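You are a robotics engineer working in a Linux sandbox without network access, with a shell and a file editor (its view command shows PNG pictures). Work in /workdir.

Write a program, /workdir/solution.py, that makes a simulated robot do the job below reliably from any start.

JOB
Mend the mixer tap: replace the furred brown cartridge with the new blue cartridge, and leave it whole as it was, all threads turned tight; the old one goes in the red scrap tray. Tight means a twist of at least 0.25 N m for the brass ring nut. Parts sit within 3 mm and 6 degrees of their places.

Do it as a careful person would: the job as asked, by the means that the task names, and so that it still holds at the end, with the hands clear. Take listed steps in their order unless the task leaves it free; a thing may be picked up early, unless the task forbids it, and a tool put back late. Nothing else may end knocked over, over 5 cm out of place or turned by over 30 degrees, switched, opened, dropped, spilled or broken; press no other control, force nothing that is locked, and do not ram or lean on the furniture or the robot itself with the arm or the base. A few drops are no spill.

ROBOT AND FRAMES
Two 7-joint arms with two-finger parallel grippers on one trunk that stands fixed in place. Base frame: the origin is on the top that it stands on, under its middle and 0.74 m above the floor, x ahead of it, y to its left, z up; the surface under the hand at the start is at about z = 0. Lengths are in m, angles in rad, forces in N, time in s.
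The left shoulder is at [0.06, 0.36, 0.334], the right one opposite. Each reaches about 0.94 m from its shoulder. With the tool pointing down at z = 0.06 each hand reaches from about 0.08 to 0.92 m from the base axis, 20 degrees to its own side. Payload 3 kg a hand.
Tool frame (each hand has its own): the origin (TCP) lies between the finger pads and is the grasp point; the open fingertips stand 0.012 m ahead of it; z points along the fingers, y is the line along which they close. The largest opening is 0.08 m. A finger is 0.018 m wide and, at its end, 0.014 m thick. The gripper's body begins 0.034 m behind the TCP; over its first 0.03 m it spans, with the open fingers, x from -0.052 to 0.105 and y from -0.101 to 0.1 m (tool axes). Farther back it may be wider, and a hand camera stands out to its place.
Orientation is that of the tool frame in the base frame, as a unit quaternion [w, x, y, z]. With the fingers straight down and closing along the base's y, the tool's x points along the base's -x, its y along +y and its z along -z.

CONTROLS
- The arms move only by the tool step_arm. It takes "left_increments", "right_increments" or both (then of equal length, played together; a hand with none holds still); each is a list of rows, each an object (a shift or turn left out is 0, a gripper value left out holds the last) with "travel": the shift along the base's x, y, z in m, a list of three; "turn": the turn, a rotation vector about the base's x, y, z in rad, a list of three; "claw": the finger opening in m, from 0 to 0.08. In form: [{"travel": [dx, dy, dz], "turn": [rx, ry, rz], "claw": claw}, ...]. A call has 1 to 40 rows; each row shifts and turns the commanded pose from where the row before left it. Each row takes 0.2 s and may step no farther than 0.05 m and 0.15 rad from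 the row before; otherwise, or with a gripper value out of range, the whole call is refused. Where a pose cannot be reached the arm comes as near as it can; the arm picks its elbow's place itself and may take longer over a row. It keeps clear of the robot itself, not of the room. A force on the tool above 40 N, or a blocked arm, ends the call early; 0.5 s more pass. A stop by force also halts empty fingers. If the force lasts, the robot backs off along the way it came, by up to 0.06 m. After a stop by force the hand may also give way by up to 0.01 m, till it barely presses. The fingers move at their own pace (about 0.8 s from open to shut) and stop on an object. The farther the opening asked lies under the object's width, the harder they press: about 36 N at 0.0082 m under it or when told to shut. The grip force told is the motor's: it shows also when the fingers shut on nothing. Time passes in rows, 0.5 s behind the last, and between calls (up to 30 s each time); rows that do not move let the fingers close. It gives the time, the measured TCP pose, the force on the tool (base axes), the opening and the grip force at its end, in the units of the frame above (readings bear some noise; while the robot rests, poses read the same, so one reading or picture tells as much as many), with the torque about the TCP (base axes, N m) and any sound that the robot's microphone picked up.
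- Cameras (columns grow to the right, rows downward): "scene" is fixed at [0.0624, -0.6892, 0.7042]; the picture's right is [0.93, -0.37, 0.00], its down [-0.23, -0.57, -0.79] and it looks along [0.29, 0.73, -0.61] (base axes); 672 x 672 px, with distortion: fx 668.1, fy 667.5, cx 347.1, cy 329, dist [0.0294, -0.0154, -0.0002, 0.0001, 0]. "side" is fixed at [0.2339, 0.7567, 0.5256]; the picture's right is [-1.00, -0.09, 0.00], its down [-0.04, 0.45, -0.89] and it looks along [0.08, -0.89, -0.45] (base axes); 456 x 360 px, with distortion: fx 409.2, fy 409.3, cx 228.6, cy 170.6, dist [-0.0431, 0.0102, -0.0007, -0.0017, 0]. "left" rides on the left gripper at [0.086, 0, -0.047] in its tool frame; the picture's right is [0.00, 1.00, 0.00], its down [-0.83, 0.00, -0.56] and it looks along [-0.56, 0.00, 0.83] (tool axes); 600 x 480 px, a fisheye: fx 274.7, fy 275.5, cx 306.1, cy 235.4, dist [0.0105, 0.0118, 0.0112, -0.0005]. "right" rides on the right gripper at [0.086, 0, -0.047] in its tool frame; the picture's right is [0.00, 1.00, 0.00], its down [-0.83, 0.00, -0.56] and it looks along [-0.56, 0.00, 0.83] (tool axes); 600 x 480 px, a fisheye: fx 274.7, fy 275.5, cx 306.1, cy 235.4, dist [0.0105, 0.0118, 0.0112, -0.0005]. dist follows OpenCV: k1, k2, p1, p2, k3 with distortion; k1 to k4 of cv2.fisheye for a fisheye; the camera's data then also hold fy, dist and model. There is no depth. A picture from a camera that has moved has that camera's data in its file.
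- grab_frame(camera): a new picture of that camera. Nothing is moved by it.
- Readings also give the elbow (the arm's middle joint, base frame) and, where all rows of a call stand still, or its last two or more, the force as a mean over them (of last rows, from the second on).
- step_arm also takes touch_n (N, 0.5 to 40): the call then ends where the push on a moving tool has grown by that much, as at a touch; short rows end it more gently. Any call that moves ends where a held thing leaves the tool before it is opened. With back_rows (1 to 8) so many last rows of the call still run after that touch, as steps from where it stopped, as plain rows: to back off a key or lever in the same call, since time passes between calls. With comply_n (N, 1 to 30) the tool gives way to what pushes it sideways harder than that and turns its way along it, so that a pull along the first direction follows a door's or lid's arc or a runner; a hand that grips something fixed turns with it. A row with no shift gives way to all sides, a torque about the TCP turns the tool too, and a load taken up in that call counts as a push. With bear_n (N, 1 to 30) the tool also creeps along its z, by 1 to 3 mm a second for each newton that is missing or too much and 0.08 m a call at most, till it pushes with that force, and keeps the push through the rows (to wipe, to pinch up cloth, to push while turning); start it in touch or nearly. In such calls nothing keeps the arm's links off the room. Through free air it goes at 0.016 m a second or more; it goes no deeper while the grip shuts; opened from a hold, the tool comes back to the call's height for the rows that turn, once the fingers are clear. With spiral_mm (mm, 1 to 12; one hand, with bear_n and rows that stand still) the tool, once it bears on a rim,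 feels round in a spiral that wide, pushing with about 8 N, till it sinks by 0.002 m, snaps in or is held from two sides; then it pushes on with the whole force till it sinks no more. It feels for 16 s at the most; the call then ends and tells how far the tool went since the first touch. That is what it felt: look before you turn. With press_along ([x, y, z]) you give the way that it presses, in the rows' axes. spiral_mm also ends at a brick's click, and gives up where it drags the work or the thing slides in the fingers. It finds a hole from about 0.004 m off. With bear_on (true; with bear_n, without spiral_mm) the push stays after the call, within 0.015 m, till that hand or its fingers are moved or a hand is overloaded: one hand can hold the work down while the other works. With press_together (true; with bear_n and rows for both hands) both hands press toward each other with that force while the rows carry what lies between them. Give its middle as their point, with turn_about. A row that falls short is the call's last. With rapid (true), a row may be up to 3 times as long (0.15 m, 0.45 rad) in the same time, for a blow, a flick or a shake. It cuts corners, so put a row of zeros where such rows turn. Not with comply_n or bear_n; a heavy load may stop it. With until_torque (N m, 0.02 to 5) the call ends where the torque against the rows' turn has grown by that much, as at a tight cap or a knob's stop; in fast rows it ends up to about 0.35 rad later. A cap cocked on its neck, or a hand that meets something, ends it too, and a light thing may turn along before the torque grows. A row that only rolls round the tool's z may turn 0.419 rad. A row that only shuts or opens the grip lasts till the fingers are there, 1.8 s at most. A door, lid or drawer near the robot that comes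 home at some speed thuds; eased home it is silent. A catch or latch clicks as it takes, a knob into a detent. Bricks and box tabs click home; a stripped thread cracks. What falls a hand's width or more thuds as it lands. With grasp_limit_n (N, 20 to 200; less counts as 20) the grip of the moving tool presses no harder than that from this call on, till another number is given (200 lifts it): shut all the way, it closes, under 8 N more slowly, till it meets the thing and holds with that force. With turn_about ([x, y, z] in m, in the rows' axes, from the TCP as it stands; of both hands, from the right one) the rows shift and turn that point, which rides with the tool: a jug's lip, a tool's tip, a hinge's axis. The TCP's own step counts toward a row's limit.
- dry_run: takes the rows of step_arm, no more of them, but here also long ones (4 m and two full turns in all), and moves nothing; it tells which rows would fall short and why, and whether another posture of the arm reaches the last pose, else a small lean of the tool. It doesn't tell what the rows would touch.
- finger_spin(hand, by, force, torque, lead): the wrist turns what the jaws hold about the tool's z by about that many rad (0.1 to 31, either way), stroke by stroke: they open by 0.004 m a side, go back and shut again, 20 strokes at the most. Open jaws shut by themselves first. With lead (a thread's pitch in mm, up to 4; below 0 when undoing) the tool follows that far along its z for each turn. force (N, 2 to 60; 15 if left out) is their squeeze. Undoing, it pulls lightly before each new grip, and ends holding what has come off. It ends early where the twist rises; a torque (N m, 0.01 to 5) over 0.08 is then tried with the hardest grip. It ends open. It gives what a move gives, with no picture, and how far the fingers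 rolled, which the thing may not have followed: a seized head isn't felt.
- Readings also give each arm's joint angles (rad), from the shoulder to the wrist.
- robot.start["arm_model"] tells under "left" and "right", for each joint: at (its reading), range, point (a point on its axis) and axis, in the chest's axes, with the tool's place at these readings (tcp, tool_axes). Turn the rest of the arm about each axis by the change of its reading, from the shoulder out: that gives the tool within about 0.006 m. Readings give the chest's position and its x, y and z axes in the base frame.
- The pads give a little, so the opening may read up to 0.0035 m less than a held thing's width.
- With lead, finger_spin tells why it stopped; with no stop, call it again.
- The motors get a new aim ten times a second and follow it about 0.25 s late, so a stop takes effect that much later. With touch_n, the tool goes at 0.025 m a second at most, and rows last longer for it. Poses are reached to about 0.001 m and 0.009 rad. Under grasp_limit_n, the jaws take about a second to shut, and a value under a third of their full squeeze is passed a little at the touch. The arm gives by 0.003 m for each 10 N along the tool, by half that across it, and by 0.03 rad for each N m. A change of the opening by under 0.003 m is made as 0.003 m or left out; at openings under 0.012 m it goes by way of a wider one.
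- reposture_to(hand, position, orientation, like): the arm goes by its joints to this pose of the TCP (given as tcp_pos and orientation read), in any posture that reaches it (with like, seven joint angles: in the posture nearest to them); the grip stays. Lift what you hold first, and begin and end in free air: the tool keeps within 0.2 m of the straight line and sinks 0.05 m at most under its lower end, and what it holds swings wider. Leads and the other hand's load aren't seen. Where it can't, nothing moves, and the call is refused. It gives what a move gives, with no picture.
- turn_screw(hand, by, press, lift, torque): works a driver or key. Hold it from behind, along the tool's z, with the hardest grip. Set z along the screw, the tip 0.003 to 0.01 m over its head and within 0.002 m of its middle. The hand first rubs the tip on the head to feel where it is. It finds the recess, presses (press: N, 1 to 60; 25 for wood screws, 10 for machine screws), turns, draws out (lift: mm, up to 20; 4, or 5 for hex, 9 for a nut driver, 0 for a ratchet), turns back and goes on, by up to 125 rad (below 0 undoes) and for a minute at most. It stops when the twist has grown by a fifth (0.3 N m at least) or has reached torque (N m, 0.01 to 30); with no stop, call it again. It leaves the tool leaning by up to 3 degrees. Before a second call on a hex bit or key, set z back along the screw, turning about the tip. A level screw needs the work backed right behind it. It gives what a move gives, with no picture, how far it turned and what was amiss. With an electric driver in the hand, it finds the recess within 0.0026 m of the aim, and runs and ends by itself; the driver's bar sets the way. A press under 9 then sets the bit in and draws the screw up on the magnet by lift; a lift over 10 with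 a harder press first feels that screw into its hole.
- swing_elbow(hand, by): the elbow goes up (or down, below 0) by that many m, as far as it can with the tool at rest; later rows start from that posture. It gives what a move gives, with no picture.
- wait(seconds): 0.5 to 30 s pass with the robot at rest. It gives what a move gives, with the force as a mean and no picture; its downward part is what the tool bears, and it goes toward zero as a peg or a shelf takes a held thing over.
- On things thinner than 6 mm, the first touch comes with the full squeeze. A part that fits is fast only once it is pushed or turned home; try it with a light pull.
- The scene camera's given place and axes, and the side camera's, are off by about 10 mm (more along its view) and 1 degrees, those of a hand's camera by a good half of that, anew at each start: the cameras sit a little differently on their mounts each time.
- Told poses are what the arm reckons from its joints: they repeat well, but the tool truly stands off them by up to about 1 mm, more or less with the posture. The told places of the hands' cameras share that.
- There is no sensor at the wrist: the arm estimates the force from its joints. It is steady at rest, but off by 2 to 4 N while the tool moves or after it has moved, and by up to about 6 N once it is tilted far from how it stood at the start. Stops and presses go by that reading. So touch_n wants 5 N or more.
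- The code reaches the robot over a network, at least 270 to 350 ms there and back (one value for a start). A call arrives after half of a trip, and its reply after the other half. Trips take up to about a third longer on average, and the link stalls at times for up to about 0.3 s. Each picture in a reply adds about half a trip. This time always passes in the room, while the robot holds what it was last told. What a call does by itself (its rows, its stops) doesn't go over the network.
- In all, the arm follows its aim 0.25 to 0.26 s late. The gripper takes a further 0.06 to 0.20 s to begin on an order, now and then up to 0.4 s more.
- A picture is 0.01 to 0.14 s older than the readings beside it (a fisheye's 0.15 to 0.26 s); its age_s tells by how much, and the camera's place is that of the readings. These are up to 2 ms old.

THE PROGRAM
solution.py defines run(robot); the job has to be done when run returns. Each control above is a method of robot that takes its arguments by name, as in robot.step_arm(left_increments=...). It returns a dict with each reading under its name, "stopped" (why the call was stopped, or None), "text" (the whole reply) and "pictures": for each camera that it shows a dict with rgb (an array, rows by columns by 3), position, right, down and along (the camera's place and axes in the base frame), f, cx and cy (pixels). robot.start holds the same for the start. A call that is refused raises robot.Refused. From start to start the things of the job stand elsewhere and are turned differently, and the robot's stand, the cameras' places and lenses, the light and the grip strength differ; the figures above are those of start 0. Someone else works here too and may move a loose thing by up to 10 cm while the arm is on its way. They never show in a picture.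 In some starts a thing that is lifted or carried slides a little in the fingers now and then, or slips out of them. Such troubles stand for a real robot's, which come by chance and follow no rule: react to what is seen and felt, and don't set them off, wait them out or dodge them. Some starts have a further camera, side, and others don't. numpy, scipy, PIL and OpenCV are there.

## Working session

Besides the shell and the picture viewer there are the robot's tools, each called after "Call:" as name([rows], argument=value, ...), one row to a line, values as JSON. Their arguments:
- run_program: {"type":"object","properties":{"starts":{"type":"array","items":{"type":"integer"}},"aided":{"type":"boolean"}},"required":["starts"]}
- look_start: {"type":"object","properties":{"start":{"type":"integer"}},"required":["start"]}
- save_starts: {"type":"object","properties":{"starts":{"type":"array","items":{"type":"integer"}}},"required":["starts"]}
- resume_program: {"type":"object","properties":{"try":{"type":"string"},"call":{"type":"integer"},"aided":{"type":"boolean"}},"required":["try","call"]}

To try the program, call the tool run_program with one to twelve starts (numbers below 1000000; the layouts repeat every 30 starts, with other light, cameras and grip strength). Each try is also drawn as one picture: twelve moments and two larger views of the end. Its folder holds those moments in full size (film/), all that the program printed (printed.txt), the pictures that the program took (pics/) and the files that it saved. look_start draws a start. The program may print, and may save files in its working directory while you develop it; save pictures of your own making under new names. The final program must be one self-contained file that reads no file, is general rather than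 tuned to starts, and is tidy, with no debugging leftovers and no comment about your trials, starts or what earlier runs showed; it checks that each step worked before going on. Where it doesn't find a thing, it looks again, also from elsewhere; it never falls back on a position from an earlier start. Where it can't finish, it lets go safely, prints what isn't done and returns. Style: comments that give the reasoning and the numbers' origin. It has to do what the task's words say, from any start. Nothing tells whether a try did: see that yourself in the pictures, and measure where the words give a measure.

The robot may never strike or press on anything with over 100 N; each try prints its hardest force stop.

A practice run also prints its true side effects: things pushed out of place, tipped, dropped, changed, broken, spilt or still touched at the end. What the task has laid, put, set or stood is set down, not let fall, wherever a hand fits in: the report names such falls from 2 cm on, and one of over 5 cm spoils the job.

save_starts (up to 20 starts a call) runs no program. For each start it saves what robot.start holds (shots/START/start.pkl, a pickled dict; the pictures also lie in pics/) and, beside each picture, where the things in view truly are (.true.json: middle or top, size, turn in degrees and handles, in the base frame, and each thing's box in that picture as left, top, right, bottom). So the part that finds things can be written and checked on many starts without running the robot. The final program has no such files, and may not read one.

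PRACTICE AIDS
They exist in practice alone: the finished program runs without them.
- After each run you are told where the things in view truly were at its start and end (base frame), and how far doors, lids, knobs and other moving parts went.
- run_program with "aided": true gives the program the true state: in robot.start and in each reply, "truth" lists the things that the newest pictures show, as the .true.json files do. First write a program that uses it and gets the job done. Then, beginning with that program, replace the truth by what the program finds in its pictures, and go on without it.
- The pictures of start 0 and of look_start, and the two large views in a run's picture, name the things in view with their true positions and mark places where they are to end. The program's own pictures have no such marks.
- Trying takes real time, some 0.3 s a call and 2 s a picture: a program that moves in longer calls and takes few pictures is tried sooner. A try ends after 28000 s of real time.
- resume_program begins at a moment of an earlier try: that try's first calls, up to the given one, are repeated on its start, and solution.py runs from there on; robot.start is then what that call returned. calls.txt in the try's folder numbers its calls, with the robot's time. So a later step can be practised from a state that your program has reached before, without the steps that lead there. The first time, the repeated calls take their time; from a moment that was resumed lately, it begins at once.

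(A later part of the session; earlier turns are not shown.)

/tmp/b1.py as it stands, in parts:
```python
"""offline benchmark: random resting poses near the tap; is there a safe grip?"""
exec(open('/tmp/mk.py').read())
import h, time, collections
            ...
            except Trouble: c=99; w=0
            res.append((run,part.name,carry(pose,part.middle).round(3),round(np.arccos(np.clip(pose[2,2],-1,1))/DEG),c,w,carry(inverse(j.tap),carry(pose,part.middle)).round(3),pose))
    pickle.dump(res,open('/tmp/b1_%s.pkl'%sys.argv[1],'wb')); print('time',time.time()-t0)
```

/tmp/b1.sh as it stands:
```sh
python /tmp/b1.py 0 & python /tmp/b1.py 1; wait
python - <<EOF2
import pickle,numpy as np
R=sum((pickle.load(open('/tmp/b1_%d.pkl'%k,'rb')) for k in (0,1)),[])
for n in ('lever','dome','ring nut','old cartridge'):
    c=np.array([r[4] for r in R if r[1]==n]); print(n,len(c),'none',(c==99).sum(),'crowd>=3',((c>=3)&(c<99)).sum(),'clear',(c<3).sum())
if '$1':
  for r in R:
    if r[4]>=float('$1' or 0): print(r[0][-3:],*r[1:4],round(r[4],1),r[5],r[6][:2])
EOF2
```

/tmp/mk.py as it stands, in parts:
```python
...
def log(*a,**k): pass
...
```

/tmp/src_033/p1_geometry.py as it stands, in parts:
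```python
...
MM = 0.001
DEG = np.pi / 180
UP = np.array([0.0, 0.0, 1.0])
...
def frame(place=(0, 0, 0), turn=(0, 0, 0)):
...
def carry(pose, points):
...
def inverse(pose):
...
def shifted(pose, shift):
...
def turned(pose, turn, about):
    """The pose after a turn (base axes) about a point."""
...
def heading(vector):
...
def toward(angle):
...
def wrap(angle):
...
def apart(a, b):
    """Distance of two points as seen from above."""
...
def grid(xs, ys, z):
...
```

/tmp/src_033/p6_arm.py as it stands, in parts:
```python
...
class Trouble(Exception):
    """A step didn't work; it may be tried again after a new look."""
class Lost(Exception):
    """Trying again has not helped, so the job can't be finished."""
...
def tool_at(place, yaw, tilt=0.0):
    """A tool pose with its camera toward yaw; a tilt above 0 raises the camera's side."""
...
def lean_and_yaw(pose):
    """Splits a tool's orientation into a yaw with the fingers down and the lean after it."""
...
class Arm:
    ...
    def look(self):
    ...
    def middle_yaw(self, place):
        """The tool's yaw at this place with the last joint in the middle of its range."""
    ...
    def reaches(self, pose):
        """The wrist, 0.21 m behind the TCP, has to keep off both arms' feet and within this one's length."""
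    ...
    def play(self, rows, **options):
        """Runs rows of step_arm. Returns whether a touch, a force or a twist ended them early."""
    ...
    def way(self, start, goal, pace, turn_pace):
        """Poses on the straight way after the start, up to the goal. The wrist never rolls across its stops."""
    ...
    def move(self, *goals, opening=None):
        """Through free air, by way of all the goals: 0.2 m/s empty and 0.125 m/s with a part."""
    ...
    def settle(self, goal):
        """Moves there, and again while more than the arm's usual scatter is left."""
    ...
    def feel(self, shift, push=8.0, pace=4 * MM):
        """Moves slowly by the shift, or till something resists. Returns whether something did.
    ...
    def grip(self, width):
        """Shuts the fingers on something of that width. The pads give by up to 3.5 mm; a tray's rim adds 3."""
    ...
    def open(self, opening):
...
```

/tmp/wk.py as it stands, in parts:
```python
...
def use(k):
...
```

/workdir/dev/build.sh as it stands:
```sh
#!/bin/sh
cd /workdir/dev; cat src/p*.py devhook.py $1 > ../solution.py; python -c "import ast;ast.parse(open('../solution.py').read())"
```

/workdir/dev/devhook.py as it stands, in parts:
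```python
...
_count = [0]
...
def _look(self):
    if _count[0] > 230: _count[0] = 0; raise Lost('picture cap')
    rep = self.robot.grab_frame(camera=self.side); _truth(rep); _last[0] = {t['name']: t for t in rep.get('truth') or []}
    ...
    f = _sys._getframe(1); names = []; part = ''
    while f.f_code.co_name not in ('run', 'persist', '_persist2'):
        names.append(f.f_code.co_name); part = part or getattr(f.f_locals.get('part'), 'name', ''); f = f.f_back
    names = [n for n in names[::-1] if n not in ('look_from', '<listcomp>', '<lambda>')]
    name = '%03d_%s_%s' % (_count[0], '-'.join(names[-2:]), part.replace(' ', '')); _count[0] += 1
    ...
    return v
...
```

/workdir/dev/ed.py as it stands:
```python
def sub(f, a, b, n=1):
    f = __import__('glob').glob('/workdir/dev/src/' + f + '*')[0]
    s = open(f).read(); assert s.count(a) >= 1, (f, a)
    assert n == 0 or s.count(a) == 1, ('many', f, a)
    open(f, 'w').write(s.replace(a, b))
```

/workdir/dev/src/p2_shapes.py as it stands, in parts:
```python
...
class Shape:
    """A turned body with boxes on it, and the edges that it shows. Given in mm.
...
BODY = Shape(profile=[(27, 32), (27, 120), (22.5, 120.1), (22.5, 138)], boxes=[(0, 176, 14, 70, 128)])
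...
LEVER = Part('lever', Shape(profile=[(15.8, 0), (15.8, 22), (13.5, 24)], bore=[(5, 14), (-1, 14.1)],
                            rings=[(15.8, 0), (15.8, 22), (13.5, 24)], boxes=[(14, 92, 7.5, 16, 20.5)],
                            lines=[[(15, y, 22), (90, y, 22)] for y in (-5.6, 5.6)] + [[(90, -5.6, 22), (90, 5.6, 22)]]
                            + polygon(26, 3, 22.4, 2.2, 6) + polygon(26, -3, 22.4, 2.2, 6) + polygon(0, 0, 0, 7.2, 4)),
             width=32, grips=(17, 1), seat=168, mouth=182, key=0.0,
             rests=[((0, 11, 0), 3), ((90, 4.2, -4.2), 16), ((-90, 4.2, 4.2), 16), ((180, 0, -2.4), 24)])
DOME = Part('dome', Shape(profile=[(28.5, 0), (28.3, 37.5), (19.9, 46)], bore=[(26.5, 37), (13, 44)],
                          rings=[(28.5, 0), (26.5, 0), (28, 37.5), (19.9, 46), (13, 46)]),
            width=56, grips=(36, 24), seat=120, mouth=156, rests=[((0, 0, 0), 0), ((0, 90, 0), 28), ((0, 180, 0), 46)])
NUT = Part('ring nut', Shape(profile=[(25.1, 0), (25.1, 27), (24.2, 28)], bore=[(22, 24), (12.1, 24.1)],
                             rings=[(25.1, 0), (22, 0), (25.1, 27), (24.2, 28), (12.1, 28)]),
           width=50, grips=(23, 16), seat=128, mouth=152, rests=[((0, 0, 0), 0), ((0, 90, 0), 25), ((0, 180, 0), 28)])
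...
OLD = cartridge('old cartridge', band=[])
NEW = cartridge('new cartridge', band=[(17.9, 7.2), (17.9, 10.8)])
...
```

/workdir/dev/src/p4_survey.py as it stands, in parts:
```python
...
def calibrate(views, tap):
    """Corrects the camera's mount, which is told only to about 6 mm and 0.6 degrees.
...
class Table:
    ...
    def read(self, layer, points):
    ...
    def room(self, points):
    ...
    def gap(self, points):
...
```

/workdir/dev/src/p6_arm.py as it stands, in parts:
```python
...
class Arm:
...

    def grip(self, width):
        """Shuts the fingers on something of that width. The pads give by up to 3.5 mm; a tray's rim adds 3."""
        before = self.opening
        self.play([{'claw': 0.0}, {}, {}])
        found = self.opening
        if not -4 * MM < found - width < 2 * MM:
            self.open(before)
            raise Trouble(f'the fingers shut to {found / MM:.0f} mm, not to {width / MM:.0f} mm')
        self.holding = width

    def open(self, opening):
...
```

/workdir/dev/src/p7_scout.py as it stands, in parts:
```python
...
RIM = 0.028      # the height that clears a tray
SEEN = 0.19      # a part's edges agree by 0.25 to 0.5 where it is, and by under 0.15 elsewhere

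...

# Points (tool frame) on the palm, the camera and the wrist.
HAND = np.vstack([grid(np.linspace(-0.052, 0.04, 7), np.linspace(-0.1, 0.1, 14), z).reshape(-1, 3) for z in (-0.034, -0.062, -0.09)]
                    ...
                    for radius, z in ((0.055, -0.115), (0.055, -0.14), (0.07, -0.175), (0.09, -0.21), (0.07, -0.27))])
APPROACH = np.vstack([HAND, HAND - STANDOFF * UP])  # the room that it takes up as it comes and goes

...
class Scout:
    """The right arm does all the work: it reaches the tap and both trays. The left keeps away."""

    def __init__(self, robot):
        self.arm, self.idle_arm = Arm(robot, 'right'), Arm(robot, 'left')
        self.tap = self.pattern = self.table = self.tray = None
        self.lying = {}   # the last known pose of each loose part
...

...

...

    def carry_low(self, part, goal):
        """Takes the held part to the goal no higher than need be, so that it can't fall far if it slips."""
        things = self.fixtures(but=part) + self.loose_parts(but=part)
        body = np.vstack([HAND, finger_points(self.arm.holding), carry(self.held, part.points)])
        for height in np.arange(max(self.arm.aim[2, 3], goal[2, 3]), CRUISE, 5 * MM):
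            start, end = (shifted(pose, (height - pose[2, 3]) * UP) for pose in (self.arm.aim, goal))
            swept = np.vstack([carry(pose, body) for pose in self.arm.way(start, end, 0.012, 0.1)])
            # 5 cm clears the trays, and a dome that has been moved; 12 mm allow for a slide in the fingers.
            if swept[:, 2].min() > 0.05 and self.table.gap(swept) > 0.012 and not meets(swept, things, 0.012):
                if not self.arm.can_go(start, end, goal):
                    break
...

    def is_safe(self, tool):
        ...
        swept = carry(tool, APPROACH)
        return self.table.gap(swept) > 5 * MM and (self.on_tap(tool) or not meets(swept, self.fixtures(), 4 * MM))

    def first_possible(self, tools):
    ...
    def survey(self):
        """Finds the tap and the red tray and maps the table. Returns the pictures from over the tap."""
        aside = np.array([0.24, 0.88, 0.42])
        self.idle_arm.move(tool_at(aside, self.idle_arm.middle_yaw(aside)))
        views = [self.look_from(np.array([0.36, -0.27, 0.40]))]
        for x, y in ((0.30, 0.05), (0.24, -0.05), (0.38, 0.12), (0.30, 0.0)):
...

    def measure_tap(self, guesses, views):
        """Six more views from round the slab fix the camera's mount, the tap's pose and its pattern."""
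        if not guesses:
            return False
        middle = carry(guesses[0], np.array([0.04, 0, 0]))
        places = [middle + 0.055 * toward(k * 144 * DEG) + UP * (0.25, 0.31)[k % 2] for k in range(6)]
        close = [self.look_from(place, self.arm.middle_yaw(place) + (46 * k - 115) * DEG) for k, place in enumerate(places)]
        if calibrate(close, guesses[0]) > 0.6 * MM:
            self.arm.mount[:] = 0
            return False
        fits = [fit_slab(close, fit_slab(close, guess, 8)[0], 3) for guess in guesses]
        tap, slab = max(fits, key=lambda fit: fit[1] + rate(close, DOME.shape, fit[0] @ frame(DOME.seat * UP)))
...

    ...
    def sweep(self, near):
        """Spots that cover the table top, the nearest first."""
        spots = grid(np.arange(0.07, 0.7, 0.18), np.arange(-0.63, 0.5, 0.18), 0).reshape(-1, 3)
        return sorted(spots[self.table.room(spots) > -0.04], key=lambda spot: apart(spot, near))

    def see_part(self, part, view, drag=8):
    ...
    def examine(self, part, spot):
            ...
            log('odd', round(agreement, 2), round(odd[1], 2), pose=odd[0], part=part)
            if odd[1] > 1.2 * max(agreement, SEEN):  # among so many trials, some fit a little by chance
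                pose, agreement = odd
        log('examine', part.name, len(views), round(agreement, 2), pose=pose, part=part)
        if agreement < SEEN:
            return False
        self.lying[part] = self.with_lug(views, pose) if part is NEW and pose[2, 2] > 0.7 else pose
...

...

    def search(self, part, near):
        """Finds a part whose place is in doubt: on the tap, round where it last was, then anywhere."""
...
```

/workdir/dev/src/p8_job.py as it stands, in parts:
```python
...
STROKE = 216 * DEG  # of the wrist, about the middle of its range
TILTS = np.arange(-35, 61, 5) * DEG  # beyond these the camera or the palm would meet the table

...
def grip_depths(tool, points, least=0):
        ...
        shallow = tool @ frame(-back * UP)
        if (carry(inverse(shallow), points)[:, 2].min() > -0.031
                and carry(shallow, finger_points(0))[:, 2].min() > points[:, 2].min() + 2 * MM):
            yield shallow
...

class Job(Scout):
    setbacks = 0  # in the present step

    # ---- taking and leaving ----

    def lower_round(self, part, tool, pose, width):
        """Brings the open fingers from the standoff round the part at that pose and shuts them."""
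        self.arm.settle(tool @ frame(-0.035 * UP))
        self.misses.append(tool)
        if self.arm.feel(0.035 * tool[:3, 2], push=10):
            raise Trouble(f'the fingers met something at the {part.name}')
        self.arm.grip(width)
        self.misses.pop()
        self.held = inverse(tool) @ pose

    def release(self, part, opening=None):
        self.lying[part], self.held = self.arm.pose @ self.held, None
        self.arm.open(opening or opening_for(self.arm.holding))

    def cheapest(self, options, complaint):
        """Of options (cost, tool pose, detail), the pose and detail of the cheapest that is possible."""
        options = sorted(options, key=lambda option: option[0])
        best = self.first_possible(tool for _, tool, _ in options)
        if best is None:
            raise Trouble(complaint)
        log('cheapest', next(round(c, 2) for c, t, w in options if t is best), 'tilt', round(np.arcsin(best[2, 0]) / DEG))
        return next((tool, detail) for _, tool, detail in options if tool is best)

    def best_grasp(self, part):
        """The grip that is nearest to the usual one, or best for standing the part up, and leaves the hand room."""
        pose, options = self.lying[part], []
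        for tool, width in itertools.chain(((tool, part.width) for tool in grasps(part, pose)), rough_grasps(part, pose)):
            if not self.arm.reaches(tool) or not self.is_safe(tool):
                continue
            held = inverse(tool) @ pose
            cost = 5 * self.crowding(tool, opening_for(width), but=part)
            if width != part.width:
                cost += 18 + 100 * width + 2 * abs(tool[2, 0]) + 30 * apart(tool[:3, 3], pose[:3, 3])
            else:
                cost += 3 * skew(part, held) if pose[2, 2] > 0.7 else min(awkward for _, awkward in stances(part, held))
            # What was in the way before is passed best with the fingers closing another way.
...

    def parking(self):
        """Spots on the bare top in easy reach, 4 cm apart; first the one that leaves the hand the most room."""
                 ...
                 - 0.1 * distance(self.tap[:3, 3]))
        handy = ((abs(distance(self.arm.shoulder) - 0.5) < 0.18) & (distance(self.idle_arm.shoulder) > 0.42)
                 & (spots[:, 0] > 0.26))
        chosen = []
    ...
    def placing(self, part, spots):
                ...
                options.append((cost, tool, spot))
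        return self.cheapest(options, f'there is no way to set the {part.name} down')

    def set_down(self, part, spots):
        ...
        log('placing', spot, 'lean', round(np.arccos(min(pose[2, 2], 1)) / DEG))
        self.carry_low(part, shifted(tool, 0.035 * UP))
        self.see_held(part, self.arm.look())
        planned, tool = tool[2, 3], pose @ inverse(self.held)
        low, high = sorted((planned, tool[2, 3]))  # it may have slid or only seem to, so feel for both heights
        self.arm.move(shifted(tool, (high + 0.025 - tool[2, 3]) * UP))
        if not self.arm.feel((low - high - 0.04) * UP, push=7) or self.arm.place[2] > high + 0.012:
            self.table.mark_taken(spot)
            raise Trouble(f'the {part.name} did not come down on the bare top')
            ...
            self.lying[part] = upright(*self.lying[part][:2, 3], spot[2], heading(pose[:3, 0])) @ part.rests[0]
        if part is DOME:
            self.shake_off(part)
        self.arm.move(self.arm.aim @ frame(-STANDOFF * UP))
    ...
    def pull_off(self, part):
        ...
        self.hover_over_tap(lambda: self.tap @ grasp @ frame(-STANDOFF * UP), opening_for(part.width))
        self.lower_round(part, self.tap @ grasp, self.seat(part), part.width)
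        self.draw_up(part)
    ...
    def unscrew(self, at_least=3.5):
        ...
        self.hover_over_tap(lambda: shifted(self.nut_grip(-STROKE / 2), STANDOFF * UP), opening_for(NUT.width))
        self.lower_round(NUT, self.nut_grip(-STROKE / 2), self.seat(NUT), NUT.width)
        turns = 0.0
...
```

View /tmp/a.png

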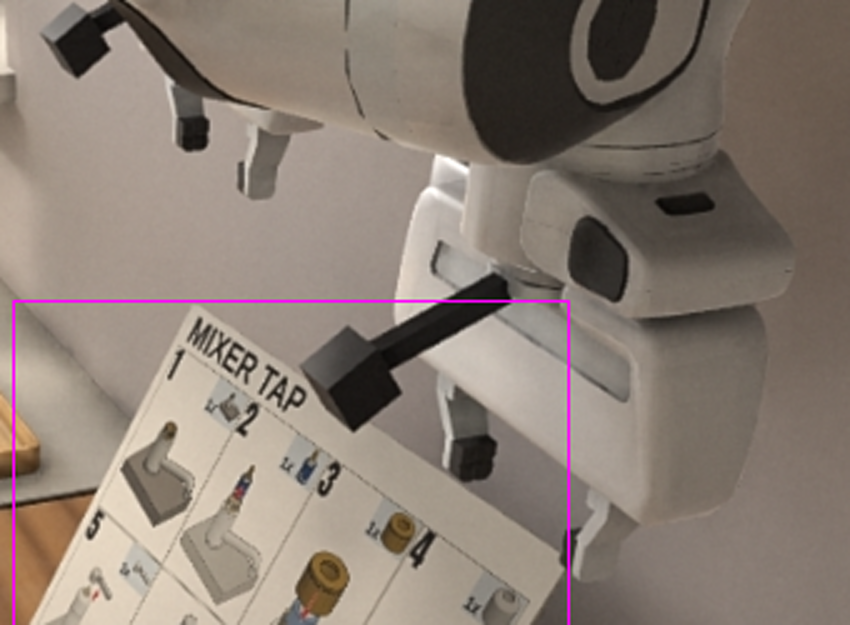

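```bash
cd /workdir/dev; python - <<'EOF'
from ed import sub
s=open('src/p7_scout.py').read()
a=s.index("# Points (tool frame) on the palm"); b=s.index("APPROACH =")
s=s[:a]+'''# The rest of the hand in the tool frame, as measured by touch: the thin palm, a block through
# its middle, the camera, and the wrist with its knob.
WRIST = [(70, -270), (90, -210), (70, -175), (55, -140), (55, -105)]
PALM = Shape(boxes=[(-20, 20, 101, -95, -34), (-52, 60, 25, -100, -52), (60, 105, 22, -87, -43)], rings=WRIST, step=14,
             lines=[[(0, -100, -34), (0, 100, -34)]] + [[(47, -78, z), (78, -47, z)] for z in (-110, -150)])
HAND = np.vstack(PALM.fixed)[:, :3]
'''+s[b:]
open('src/p7_scout.py','w').write(s)
sub('p8', """        if (carry(inverse(shallow), points)[:, 2].min() > -0.031
""", """        if (not meets(points, [(PALM, shallow)], 3 * MM)
""")
sub('p7', """        return self.table.gap(swept) > 5 * MM and (self.on_tap(tool) or not meets(swept, self.fixtures(), 4 * MM))
""", """        return (swept[:, 2].min() > 2 * MM and self.table.gap(swept) > 5 * MM
                and (self.on_tap(tool) or not meets(swept, self.fixtures(), 4 * MM)))
""")
sub('p8', "TILTS = np.arange(-35, 61, 5) * DEG", "TILTS = np.arange(-45, 61, 5) * DEG")
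EOF
sh /tmp/b1.sh 99
```

```text
time 131.81389212608337
time 131.83275961875916
lever 96 none 10 crowd>=3 9 clear 77
dome 96 none 9 crowd>=3 0 clear 87
ring nut 96 none 12 crowd>=3 8 clear 76
old cartridge 96 none 22 crowd>=3 4 clear 70
t92 dome [ 0.144 -0.261  0.023] 180 99 0 [0.429 0.054]
t92 ring nut [ 0.231 -0.048  0.025] 90 99 0 [0.202 0.012]
t92 old cartridge [0.303 0.165 0.051] 90 99 0 [-0.015 -0.042]
t92 old cartridge [0.337 0.075 0.051] 90 99 0 [0.042 0.035]
t92 old cartridge [0.264 0.058 0.051] 90 99 0 [ 0.096 -0.017]
t92 old cartridge [0.277 0.069 0.051] 90 99 0 [ 0.079 -0.012]
t92 old cartridge [ 0.064 -0.093  0.019] 90 99 0 [ 0.331 -0.103]
t96 lever [ 0.239 -0.113  0.043] 178 99 0 [ 0.087 -0.025]
t96 lever [ 0.196 -0.257  0.012] 90 99 0 [ 0.238 -0.032]
t96 lever [ 0.31  -0.074  0.04 ] 11 99 0 [0.032 0.034]
t96 lever [0.383 0.027 0.011] 178 99 0 [-0.083  0.08 ]
t96 dome [ 0.053 -0.104  0.023] 180 99 0 [ 0.124 -0.208]
t96 dome [ 0.088 -0.195  0.023] 0 99 0 [ 0.204 -0.152]
t96 dome [ 0.143 -0.209  0.023] 0 99 0 [ 0.204 -0.095]
t96 ring nut [ 0.206 -0.243  0.014] 180 99 0 [ 0.221 -0.026]
t96 ring nut [ 0.271 -0.089  0.046] 180 99 0 [ 0.057 -0.   ]
t96 old cartridge [ 0.021 -0.096  0.019] 90 99 0 [ 0.124 -0.241]
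100 lever [ 0.081 -0.122  0.008] 11 99 0 [ 0.229 -0.064]
100 lever [ 0.181 -0.041  0.043] 178 99 0 [ 0.1  -0.05]
100 ring nut [ 0.204 -0.052  0.046] 180 99 0 [ 0.092 -0.026]
100 ring nut [ 0.225 -0.031  0.046] 0 99 0 [ 0.062 -0.026]
100 ring nut [ 0.167 -0.069  0.046] 180 99 0 [ 0.129 -0.04 ]
100 old cartridge [0.182 0.035 0.019] 90 99 0 [ 0.046 -0.103]
100 old cartridge [ 0.132 -0.266  0.019] 90 99 0 [0.295 0.073]
103 ring nut [ 0.223 -0.056  0.014] 0 99 0 [ 0.177 -0.031]
103 old cartridge [ 0.303 -0.014  0.051] 90 99 0 [ 0.089 -0.007]
103 old cartridge [ 0.2   -0.247  0.019] 90 99 0 [0.324 0.093]
t95 dome [0.093 0.028 0.023] 0 99 0 [ 0.127 -0.173]
t95 dome [0.093 0.032 0.028] 90 99 0 [ 0.123 -0.174]
t95 ring nut [0.276 0.012 0.046] 180 99 0 [0.089 0.006]
t95 old cartridge [0.362 0.112 0.051] 90 99 0 [-0.032  0.06 ]
t95 old cartridge [0.31  0.044 0.051] 90 99 0 [0.048 0.029]
t95 old cartridge [ 0.23  -0.019  0.051] 90 99 0 [ 0.132 -0.029]
t95 old cartridge [ 0.105 -0.003  0.019] 90 99 0 [ 0.153 -0.153]
t95 old cartridge [0.281 0.037 0.051] 90 99 0 [0.063 0.003]
t98 dome [ 0.152 -0.177  0.023] 180 99 0 [ 0.189 -0.08 ]
t98 ring nut [ 0.148 -0.233  0.025] 90 99 0 [ 0.239 -0.055]
t98 old cartridge [ 0.14  -0.186  0.019] 90 99 0 [ 0.202 -0.085]
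t98 old cartridge [ 0.257 -0.15   0.051] 90 99 0 [ 0.113 -0.002]
t98 old cartridge [ 0.26  -0.153  0.051] 90 99 0 [0.114 0.003]
101 lever [ 0.471 -0.014  0.043] 178 99 0 [0.037 0.044]
101 ring nut [ 0.441 -0.058  0.046] 180 99 0 [0.082 0.015]
101 old cartridge [ 0.445 -0.025  0.051] 90 99 0 [0.049 0.019]
101 old cartridge [ 0.022 -0.212  0.019] 90 99 0 [ 0.241 -0.402]
t74 lever [0.217 0.028 0.04 ] 11 99 0 [ 0.095 -0.008]
t74 lever [0.205 0.043 0.04 ] 11 99 0 [ 0.082 -0.023]
t74 lever [0.196 0.064 0.043] 178 99 0 [ 0.063 -0.036]
t74 dome [0.176 0.011 0.055] 180 99 0 [ 0.118 -0.046]
t74 dome [0.098 0.02  0.023] 0 99 0 [ 0.123 -0.124]
t74 ring nut [0.231 0.008 0.046] 0 99 0 [0.112 0.009]
t74 ring nut [0.226 0.052 0.046] 180 99 0 [ 0.069 -0.005]
t74 old cartridge [0.178 0.011 0.051] 90 99 0 [ 0.118 -0.044]
t74 old cartridge [0.189 0.102 0.051] 90 99 0 [ 0.027 -0.049]
```

```bash
cd /workdir/dev; python - <<'EOF'
from ed import sub
# ---- arm
sub('p6', '''    def grip(self, width):
        """Shuts the fingers on something of that width. The pads give by up to 3.5 mm; a tray's rim adds 3."""
        before = self.opening
        self.play([{'claw': 0.0}, {}, {}])
        found = self.opening
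        if not -4 * MM < found - width < 2 * MM:
            self.open(before)
            raise Trouble(f'the fingers shut to {found / MM:.0f} mm, not to {width / MM:.0f} mm')
        self.holding = width
''', '''    def grip(self, width, or_less=False):
        """Shuts the fingers on something of that width. The pads give by up to 3.5 mm; a tray's rim adds 3."""
        before = self.opening
        self.play([{'claw': 0.0}, {}, {}])
        found = self.opening
        if not (1.5 * MM if or_less else width - 4 * MM) < found < width + 2 * MM:
            self.open(before)
            raise Trouble(f'the fingers shut to {found / MM:.0f} mm, not to {width / MM:.0f} mm')
        self.holding = found
''')
# ---- scout
sub('p7', '''    """The right arm does all the work: it reaches the tap and both trays. The left keeps away."""

    def __init__(self, robot):
        self.arm, self.idle_arm = Arm(robot, 'right'), Arm(robot, 'left')
''', '''    """The right arm reaches the tap and both trays. The left only fetches what has rolled away from it."""

    def __init__(self, robot):
        self.right, self.left = Arm(robot, 'right'), Arm(robot, 'left')
        self.arm = self.left  # the one at work
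''')
sub('p7', '''    def carry_low(self, part, goal):
        """Takes the held part to the goal no higher than need be, so that it can't fall far if it slips."""
        things = self.fixtures(but=part) + self.loose_parts(but=part)
        body = np.vstack([HAND, finger_points(self.arm.holding), carry(self.held, part.points)])
        for height in np.arange(max(self.arm.aim[2, 3], goal[2, 3]), CRUISE, 5 * MM):
            start, end = (shifted(pose, (height - pose[2, 3]) * UP) for pose in (self.arm.aim, goal))
            swept = np.vstack([carry(pose, body) for pose in self.arm.way(start, end, 0.012, 0.1)])
            # 5 cm clears the trays, and a dome that has been moved; 12 mm allow for a slide in the fingers.
            if swept[:, 2].min() > 0.05 and self.table.gap(swept) > 0.012 and not meets(swept, things, 0.012):
''', '''    def change_hands(self):
        """Takes the working hand out of the other's way. A camera's mount is corrected before its first use."""
        aside = np.array(ASIDE[self.arm.side])
        self.travel(tool_at(aside, self.arm.middle_yaw(aside)))
        self.arm = self.right if self.arm is self.left else self.left
        if self.tap is not None and not self.arm.mount.any():
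            self.circle_slab(self.tap)

    def passes(self, part, start, end, margin, floor):
        """Whether the hand with the part keeps that margin from all things on this way, and above the floor."""
        body = np.vstack([HAND, finger_points(self.arm.holding), carry(self.held, part.points)])
        swept = np.vstack([carry(pose, body) for pose in self.arm.way(start, end, 0.012, 0.1)])
        return (swept[:, 2].min() > floor and self.table.gap(swept) > margin
                and not meets(swept, self.fixtures(but=part) + self.loose_parts(but=part), margin))

    def way_out(self, part):
        """Where to take a part just gripped: back as the hand came, or aside if the spout is over it."""
        lifted, back = shifted(self.arm.aim, 8 * MM * UP), self.arm.aim @ frame(-STANDOFF * UP)
        ends = [back] + [shifted(lifted, far * toward(way * DEG)) for far in (0.04, 0.08, 0.12) for way in range(0, 360, 20)]
        return lifted, next((end for end in ends if self.arm.reaches(end) and self.passes(part, lifted, end, 0, 0)
                             and self.passes(part, end, shifted(end, 0.15 * UP), 2 * MM, 0)), back)

    def carry_low(self, part, goal):
        """Takes the held part to the goal no higher than need be, so that it can't fall far if it slips."""
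        for height in np.arange(max(self.arm.aim[2, 3], goal[2, 3]), CRUISE, 5 * MM):
            start, end = (shifted(pose, (height - pose[2, 3]) * UP) for pose in (self.arm.aim, goal))
            # 12 mm allow for a slide in the fingers; 5 cm clears the trays, and a dome that has been moved.
            if self.passes(part, start, end, 0.012, 0.05):
''')
sub('p7', '''SEEN = 0.19 ''', '''ASIDE = {'left': (0.24, 0.88, 0.42), 'right': (0.38, -0.58, 0.42)}  # where an idle hand waits
SEEN = 0.19 ''')
sub('p7', '''        aside = np.array([0.24, 0.88, 0.42])
        self.idle_arm.move(tool_at(aside, self.idle_arm.middle_yaw(aside)))
''', '''        if self.arm is self.left:
            self.change_hands()
''')
sub('p7', '''    def measure_tap(self, guesses, views):
        """Six more views from round the slab fix the camera's mount, the tap's pose and its pattern."""
        if not guesses:
            return False
        middle = carry(guesses[0], np.array([0.04, 0, 0]))
        places = [middle + 0.055 * toward(k * 144 * DEG) + UP * (0.25, 0.31)[k % 2] for k in range(6)]
        close = [self.look_from(place, self.arm.middle_yaw(place) + (46 * k - 115) * DEG) for k, place in enumerate(places)]
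        if calibrate(close, guesses[0]) > 0.6 * MM:
            self.arm.mount[:] = 0
            return False
''', '''    def circle_slab(self, tap):
        """Corrects the camera's mount by six views from round the slab. Returns them, or None if that fails."""
        middle = carry(tap, np.array([0.04, 0, 0]))
        places = [middle + 0.055 * toward(k * 144 * DEG) + UP * (0.25, 0.31)[k % 2] for k in range(6)]
        close = [self.look_from(place, self.arm.middle_yaw(place) + (46 * k - 115) * DEG) for k, place in enumerate(places)]
        if calibrate(close, tap) < 0.6 * MM:
            log('mount', self.arm.side, self.arm.mount * 1000)
            return close
        self.arm.mount[:] = 0
        return None

    def measure_tap(self, guesses, views):
        """Close views fix the tap's pose and its pattern, and join the views from which the table is mapped."""
        close = self.circle_slab(guesses[0]) if guesses else None
        if close is None:
            return False
''')
sub('p7', '''        """Spots that cover the table top, the nearest first."""
        spots = grid(np.arange(0.07, 0.7, 0.18), np.arange(-0.63, 0.5, 0.18), 0).reshape(-1, 3)
        return sorted(spots[self.table.room(spots) > -0.04], key=lambda spot: apart(spot, near))
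''', '''        """Spots that cover the table top as far as the arm reaches, the nearest first."""
        spots = grid(np.arange(0.07, 0.7, 0.18), np.arange(-0.63, 0.5, 0.18), 0).reshape(-1, 3)
        return sorted((spot for spot in spots[self.table.room(spots) > -0.04] if apart(spot, self.arm.shoulder) < 0.8),
                      key=lambda spot: apart(spot, near))
''')
sub('p7', '''            if odd[1] > 1.2 * max(agreement, SEEN):  # among so many trials, some fit a little by chance
                pose, agreement = odd
        log('examine', part.name, len(views), round(agreement, 2), pose=pose, part=part)
        if agreement < SEEN:
''', '''            if odd[1] > 1.2 * agreement:  # among so many trials, some fit a little by chance
                pose, agreement = odd
        log('examine', part.name, len(views), round(agreement, 2), pose=pose, part=part)
        if agreement < SEEN * (0.9 if len(views) > 2 else 1.2):  # a chance fit doesn't hold up in three views
''')
s=open('src/p7_scout.py').read()
a=s.index("    def search(self, part, near):")
s=s[:a]+'''    def found_round(self, part, spot):
        """Looks over the spot and examines whatever may be the part. Returns whether it was."""
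        tried = []
        for pose, agreement in self.candidates(part, [self.look_over(spot)], spot, 0.12):
            if agreement > 0.7 * SEEN and all(apart(carry(pose, part.middle), other) > 0.02 for other in tried):
                tried.append(carry(pose, part.middle))
                if self.examine(part, tried[-1]):
                    return True
        return False

    def search(self, part, near):
        """Finds a part whose place is in doubt: on the tap, round where it last was, then anywhere."""
        if near[2] > 0.1 and apart(near, self.tap[:3, 3]) < 0.2:  # the hand goes on for a while after a slip
            self.see_tap(self.look_over(self.tap[:3, 3]))
            if self.examine(part, carry(self.seat(part), part.middle)):
                return
        for _ in range(2):
            for spot in [near] + self.sweep(near):
                with contextlib.suppress(Trouble):  # a look that can't be had is left out
                    if self.found_round(part, spot):
                        return
            self.change_hands()
        raise Lost(f'the {part.name} was not found')


'''
open('src/p7_scout.py','w').write(s)

# ---- job
s=open('src/p8_job.py').read()
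a=s.index("class Job(Scout):"); b=s.index("    def parking(self):")
s=s[:a]+'''class Job(Scout):
    setbacks = 0   # in the present step
    rough = False  # whether the held part may have twisted as the fingers shut

    # ---- taking and leaving ----

    def lower_round(self, part, tool, pose, rough_width=None):
        """Brings the open fingers from the standoff round the part at that pose and shuts them."""
        self.arm.settle(tool @ frame(-0.035 * UP))
        self.misses.append(tool)
        if self.arm.feel(0.035 * tool[:3, 2], push=10):
            raise Trouble(f'the fingers met something at the {part.name}')
        self.rough = rough_width is not None
        self.arm.grip(rough_width or part.width, or_less=self.rough)
        self.misses.pop()
        self.held = inverse(tool) @ pose

    def release(self, part, opening=None):
        self.lying[part], self.held = self.arm.pose @ self.held, None
        self.arm.open(opening or opening_for(self.arm.holding))

    def cheapest(self, options):
        """Of options (cost, tool pose, detail), the pose and detail of the cheapest that is possible, or None."""
        options = sorted(options, key=lambda option: option[0])
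        best = self.first_possible(tool for _, tool, _ in options)
        log('cheapest', best is not None and (next(round(c, 2) for c, t, w in options if t is best), 'tilt', round(np.arcsin(best[2, 0]) / DEG)))
        return next(((tool, detail) for _, tool, detail in options if tool is best), None)

    def grasp_cost(self, part, tool, rough_width):
        """Least for the usual grip, or the best for standing the part up, that leaves the hand room."""
        pose = self.lying[part]
        held, standing = inverse(tool) @ pose, pose[2, 2] > 0.7
        cost = 5 * self.crowding(tool, opening_for(rough_width or part.width), but=part)
        # What was in the way before is passed best with the fingers closing another way.
        cost += sum(4 * (miss[:3, 1] @ tool[:3, 1]) ** 4 + 2 * np.allclose(miss, tool, atol=0.15)
                    for miss in self.misses if apart(miss[:3, 3], tool[:3, 3]) < 0.015)
        if rough_width:  # a last resort; the narrower and the nearer the part's weight, the less it twists
            return cost + 18 + 100 * rough_width + 2 * abs(tool[2, 0]) + 30 * apart(tool[:3, 3], pose[:3, 3])
        cost += 3 * skew(part, held) if standing else min(awkward for _, awkward in stances(part, held))
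        if part in (NEW, LEVER) and standing:  # the camera should see the lug or arm
            return cost + 0.5 * abs(lean_and_yaw(inverse(held))[1]) + 7 * (not self.arm.reaches(self.seat(part) @ inverse(held)))
        return cost + 0.2 * abs(wrap(lean_and_yaw(tool)[1] - np.pi))

    def best_grasp(self, part):
        """The tool's pose and, for a rough grip, the width there; None if this arm can't get at the part."""
        pose = self.lying[part]
        ways = itertools.chain(((tool, None) for tool in grasps(part, pose)), rough_grasps(part, pose))
        return self.cheapest((self.grasp_cost(part, tool, width), tool, width)
                             for tool, width in ways if self.arm.reaches(tool) and self.is_safe(tool))

    def pick_up(self, part, tool, rough_width):
        """Grips a loose part. A last look from close by shows whether it has been moved meanwhile."""
        before = self.lying[part]
        log('grasp', self.arm.side, rough_width, 'skew', round(skew(part, inverse(tool) @ before) / DEG))
        self.travel(tool @ frame(-STANDOFF * UP), opening_for(rough_width or part.width))
        # On the speckled slab one view may not be enough; by the third setback, searches have confirmed the place.
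        if not self.see_part(part, self.arm.look()) and self.setbacks < 3:
            raise Trouble(f'the {part.name} is no longer where it was')
        pose, middle = self.lying[part], carry(before, part.middle)
        yaw = heading((pose[:3, :3] @ before[:3, :3].T)[:, 0])
        self.lower_round(part, shifted(turned(tool, yaw * UP, middle), carry(pose, part.middle) - middle), pose, rough_width)
        del self.lying[part]
        if self.on_tap(pose):
            self.draw_up(part)
        else:
            self.arm.move(*self.way_out(part))

    def holds_well(self, part):
        return self.arm is self.right and not self.rough and skew(part, self.held) < 35 * DEG

    def fetch(self, part):
        """Ends with a loose part in its usual grip. A fallen one is stood up a quarter turn at a time."""
        for turns in range(8):
            if self.arm is self.left:
                self.change_hands()
            middle = carry(self.lying[part], part.middle)
            if self.setbacks or turns or not self.see_part(part, self.look_over(middle)):
                self.search(part, middle)
            pose = self.lying[part]
            if part is NUT and self.on_tap(pose) and pose[2, 3] < NUT.seat + 0.008:
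                del self.lying[NUT]
                return self.unscrew(at_least=0)
            grasp = self.best_grasp(part)
            if grasp is None:
                self.change_hands()
                self.search(part, carry(pose, part.middle))
                grasp = self.best_grasp(part)
            if grasp is None:
                raise Trouble(f'the {part.name} is out of reach')
            self.pick_up(part, *grasp)
            if self.holds_well(part) and pose[2, 2] > 0.7:
                return
            self.park(part)
        raise Trouble(f'the {part.name} does not stand up')

    def take(self, part):
        """Ends with the part in the fingers, be it from its seat or from wherever it lies."""
        if self.held is not None and not self.holds_well(part):
            self.park(part)
        if part in self.lying:
            self.fetch(part)
        elif self.held is None and part is NUT:
            self.unscrew()
        elif self.held is None:
            self.pull_off(part)

'''+s[b:]
open('src/p8_job.py','w').write(s)
sub('p8', '''        handy = ((abs(distance(self.arm.shoulder) - 0.5) < 0.18) & (distance(self.idle_arm.shoulder) > 0.42)
                 & (spots[:, 0] > 0.26))''', '''        handy = ((abs(distance(self.right.shoulder) - 0.5) < 0.18) & (distance(self.left.shoulder) > 0.42)
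                 & (distance(self.arm.shoulder) < 0.75) & (spots[:, 0] > 0.26))''')
sub('p8', '''        return self.cheapest(options, f'there is no way to set the {part.name} down')
''', '''        best = self.cheapest(options)
        if best is None:
            raise Trouble(f'there is no way to set the {part.name} down')
        return best
''')
sub('p8', '''        self.carry_low(part, shifted(tool, 0.035 * UP))
        self.see_held(part, self.arm.look())
''', '''        doubt = 0.04 if self.rough else 0.012  # how much lower than reckoned it may hang
        self.carry_low(part, shifted(tool, (doubt + 0.023) * UP))
        if not self.rough:
            self.see_held(part, self.arm.look())
''')
sub('p8', '''        self.arm.move(shifted(tool, (high + 0.025 - tool[2, 3]) * UP))
        if not self.arm.feel((low - high - 0.04) * UP, push=7) or self.arm.place[2] > high + 0.012:
''', '''        self.arm.move(shifted(tool, (high + doubt + 0.013 - tool[2, 3]) * UP))
        if not self.arm.feel((low - high - doubt - 0.028) * UP, push=7) or self.arm.place[2] > high + doubt:
''')
sub('p8', "self.lower_round(part, self.tap @ grasp, self.seat(part), part.width)", "self.lower_round(part, self.tap @ grasp, self.seat(part))")
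sub('p8', "self.seat(NUT), NUT.width)", "self.seat(NUT))")
sub('p8', """        if part is DOME:
            self.shake_off""", """        if part is DOME and not self.rough:
            self.shake_off""")
s=open('/tmp/mk.py').read()
s=s[:s.index('    a=Arm')]+'''    for side,o in (('right',-1),('left',1)):
        a=Arm.__new__(Arm); a.side=side; a.outward=o; a.shoulder=np.array([0.06,0.36*o,0.334]); a.can_go=lambda *g: True; a.aim=tool_at((0.3,0,0.3),np.pi); setattr(j,side,a)
    j.arm=j.right
    return j
'''
open('/tmp/mk.py','w').write(s)
s=open('/tmp/b1.py').read()
a=s.index("            try:\n"); b=s.index("            res.append")
s=s[:a]+'''            j.arm=j.right; g=j.best_grasp(part); note=''
            if g is None: j.arm=j.left; g=j.best_grasp(part); note='L'
            if g is None: c=99; w=0
            else:
                tool,w=g; c=j.crowding(tool,opening_for(w or part.width),part); note+='r'*bool(w)
                j.arm.aim=tool; j.held=inverse(tool)@pose; j.arm.holding=w or part.width; del j.lying[part]
                t1=time.time(); lifted,end=j.way_out(part); t1=time.time()-t1
                if not np.allclose(end,tool@frame(-STANDOFF*UP)): note+='a'
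                elif t1>0.1: note+='!'
                if note:
                    try: j.placing(part,j.parking())
                    except Trouble: note+='P'
                w=note
'''+s[b:]
open('/tmp/b1.py','w').write(s)
s=open('/tmp/b1.sh').read().replace("if '$1':","import collections; print(collections.Counter(r[5] for r in R))\nif '$1':"); open('/tmp/b1.sh','w').write(s)
EOF
grep -n "idle_arm" src/*.py; sh /tmp/b1.sh 99
```

```text
time 219.56942319869995
time 230.51819944381714
lever 96 none 7 crowd>=3 7 clear 82
dome 96 none 4 crowd>=3 2 clear 90
ring nut 96 none 10 crowd>=3 8 clear 78
old cartridge 96 none 16 crowd>=3 3 clear 77
Counter({'': 204, 'r': 83, 0: 37, 'a': 23, 'ra': 21, 'L': 8, 'Lr': 8})
t92 old cartridge [0.303 0.165 0.051] 90 99 0 [-0.015 -0.042]
t92 old cartridge [0.337 0.075 0.051] 90 99 0 [0.042 0.035]
t92 old cartridge [0.264 0.058 0.051] 90 99 0 [ 0.096 -0.017]
t92 old cartridge [0.277 0.069 0.051] 90 99 0 [ 0.079 -0.012]
t96 lever [ 0.239 -0.113  0.043] 178 99 0 [ 0.087 -0.025]
t96 lever [ 0.31  -0.074  0.04 ] 11 99 0 [0.032 0.034]
t96 lever [0.383 0.027 0.011] 178 99 0 [-0.083  0.08 ]
t96 ring nut [ 0.271 -0.089  0.046] 180 99 0 [ 0.057 -0.   ]
t96 old cartridge [ 0.021 -0.096  0.019] 90 99 0 [ 0.124 -0.241]
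100 ring nut [ 0.204 -0.052  0.046] 180 99 0 [ 0.092 -0.026]
100 ring nut [ 0.225 -0.031  0.046] 0 99 0 [ 0.062 -0.026]
100 ring nut [ 0.167 -0.069  0.046] 180 99 0 [ 0.129 -0.04 ]
103 ring nut [ 0.223 -0.056  0.014] 0 99 0 [ 0.177 -0.031]
103 old cartridge [ 0.303 -0.014  0.051] 90 99 0 [ 0.089 -0.007]
t95 dome [0.093 0.028 0.023] 0 99 0 [ 0.127 -0.173]
t95 dome [0.093 0.032 0.028] 90 99 0 [ 0.123 -0.174]
t95 ring nut [0.276 0.012 0.046] 180 99 0 [0.089 0.006]
t95 old cartridge [0.362 0.112 0.051] 90 99 0 [-0.032  0.06 ]
t95 old cartridge [0.31  0.044 0.051] 90 99 0 [0.048 0.029]
t95 old cartridge [ 0.23  -0.019  0.051] 90 99 0 [ 0.132 -0.029]
t95 old cartridge [ 0.105 -0.003  0.019] 90 99 0 [ 0.153 -0.153]
t95 old cartridge [0.281 0.037 0.051] 90 99 0 [0.063 0.003]
t98 ring nut [ 0.148 -0.233  0.025] 90 99 0 [ 0.239 -0.055]
t98 old cartridge [ 0.257 -0.15   0.051] 90 99 0 [ 0.113 -0.002]
t98 old cartridge [ 0.26  -0.153  0.051] 90 99 0 [0.114 0.003]
101 lever [ 0.471 -0.014  0.043] 178 99 0 [0.037 0.044]
101 ring nut [ 0.441 -0.058  0.046] 180 99 0 [0.082 0.015]
101 old cartridge [ 0.445 -0.025  0.051] 90 99 0 [0.049 0.019]
t74 lever [0.217 0.028 0.04 ] 11 99 0 [ 0.095 -0.008]
t74 lever [0.205 0.043 0.04 ] 11 99 0 [ 0.082 -0.023]
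t74 lever [0.196 0.064 0.043] 178 99 0 [ 0.063 -0.036]
t74 dome [0.176 0.011 0.055] 180 99 0 [ 0.118 -0.046]
t74 dome [0.098 0.02  0.023] 0 99 0 [ 0.123 -0.124]
t74 ring nut [0.231 0.008 0.046] 0 99 0 [0.112 0.009]
t74 ring nut [0.226 0.052 0.046] 180 99 0 [ 0.069 -0.005]
t74 old cartridge [0.178 0.011 0.051] 90 99 0 [ 0.118 -0.044]
t74 old cartridge [0.189 0.102 0.051] 90 99 0 [ 0.027 -0.049]
```

```bash
cd /workdir/dev; python - <<'EOF'
from ed import sub
sub('p7', '''        """Where to take a part just gripped: back as the hand came, or aside if the spout is over it."""
        lifted, back = shifted(self.arm.aim, 8 * MM * UP), self.arm.aim @ frame(-STANDOFF * UP)
        ends = [back] + [shifted(lifted, far * toward(way * DEG)) for far in (0.04, 0.08, 0.12) for way in range(0, 360, 20)]
        return lifted, next((end for end in ends if self.arm.reaches(end) and self.passes(part, lifted, end, 0, 0)
                             and self.passes(part, end, shifted(end, 0.15 * UP), 2 * MM, 0)), back)
''', '''        """The way for a part just gripped: back as the hand came, or aside if the spout is over it."""
        tool = self.arm.aim
        points = carry(tool @ self.held, part.points)
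        if meets(points * (1, 1, 0) + 0.1 * UP, [(BODY, self.tap)], 3 * MM):
            lifted = shifted(tool, max(RIM - points[:, 2].min(), 6 * MM) * UP)
            for far, way in itertools.product((0.02, 0.04, 0.08, 0.12), np.arange(0, 360, 20) * DEG):
                end = shifted(lifted, far * toward(way))
                if (self.arm.reaches(end) and self.passes(part, lifted, end, 0, 0)
                        and self.passes(part, end, shifted(end, 0.15 * UP), 3 * MM, 0)):
                    return lifted, end
        return [tool @ frame(-STANDOFF * UP)]
''')
EOF
cat > d8.py <<'EOF'
# fault injection: parts are let fall in motion, within the first 3 to 22 cm after a lift
_play = Arm.play; _grip = Arm.grip; _persist = Job.persist
_st = dict(rng=None, part=None, left=0, at=None, step='', dist=None, pics=0)
def _persist2(self, step, part):
    if _st['rng'] is None: _st['rng'] = np.random.default_rng(int(1e4 * self.right.place[0]) + SEED)
    _st.update(part=part, step=step.__name__, pics=_count[0])
    _st['left'] = int(_st['rng'].random() < CHANCE.get((step.__name__, part), 0))
    _st['dist'] = _st['rng'].uniform(0.03, 0.22)
    log('STEP', step.__name__, part.name)
    if step.__name__ == 'fit' and STOP: raise SystemExit
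    return _persist(self, step, part)
Job.persist = _persist2
def _grip2(self, *a, **k):
    _grip(self, *a, **k); _st['at'] = self.place.copy(); _st['gone'] = 0.0
Arm.grip = _grip2
def _play2(self, rows, **options):
    if self.holding is not None and _st['left'] and not options:
        p = self.aim[:3, 3].copy()
        for k, row in enumerate(rows):
            p += row.get('travel', 0)
            if p[2] - _st['at'][2] > 0.03 or _st['gone']: _st['gone'] += np.linalg.norm(row.get('travel', 0))
            if _st['gone'] > _st['dist'] - 0.03 and _st['gone'] and k < 36:
                _st['left'] = 0; held = self.holding; self.holding = None
                rows = [dict(r) for r in rows[:k + 3]]; rows[max(k - 1, 0)]['claw'] = min(held + 0.012, 0.08)
                _play(self, rows + [{}] * 4)
                log('DROP', _st['part'].name)
                self.holding = held
                return _play(self, [{'claw': 0.0}, {}])
    return _play(self, rows, **options)
Arm.play = _play2
_look1 = Arm.look
def _look2(self):
    if _count[0] - _st['pics'] > CAP: _st['pics'] = _count[0]; raise Lost('picture cap')
    return _look1(self)
Arm.look = _look2
_run = run
def run(robot):
    with contextlib.suppress(SystemExit): _run(robot)
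SEED, CAP, STOP = 1, 90, True
CHANCE = {('lay_aside', LEVER): 1, ('lay_aside', DOME): 0.7, ('lay_aside', NUT): 0.7, ('scrap', OLD): 1}
EOF
sed -i 's/_count\[0\] > 230/_count[0] > 400/' devhook.py; sed -i "s/('run', 'persist', '_persist2')/('run', 'persist', '_persist2', '_run')/; s/('look_from', '<listcomp>', '<lambda>')/('look_from', '<listcomp>', '<lambda>', '_look2')/" devhook.py
./build.sh d8.py
```

```text
(no output)
```

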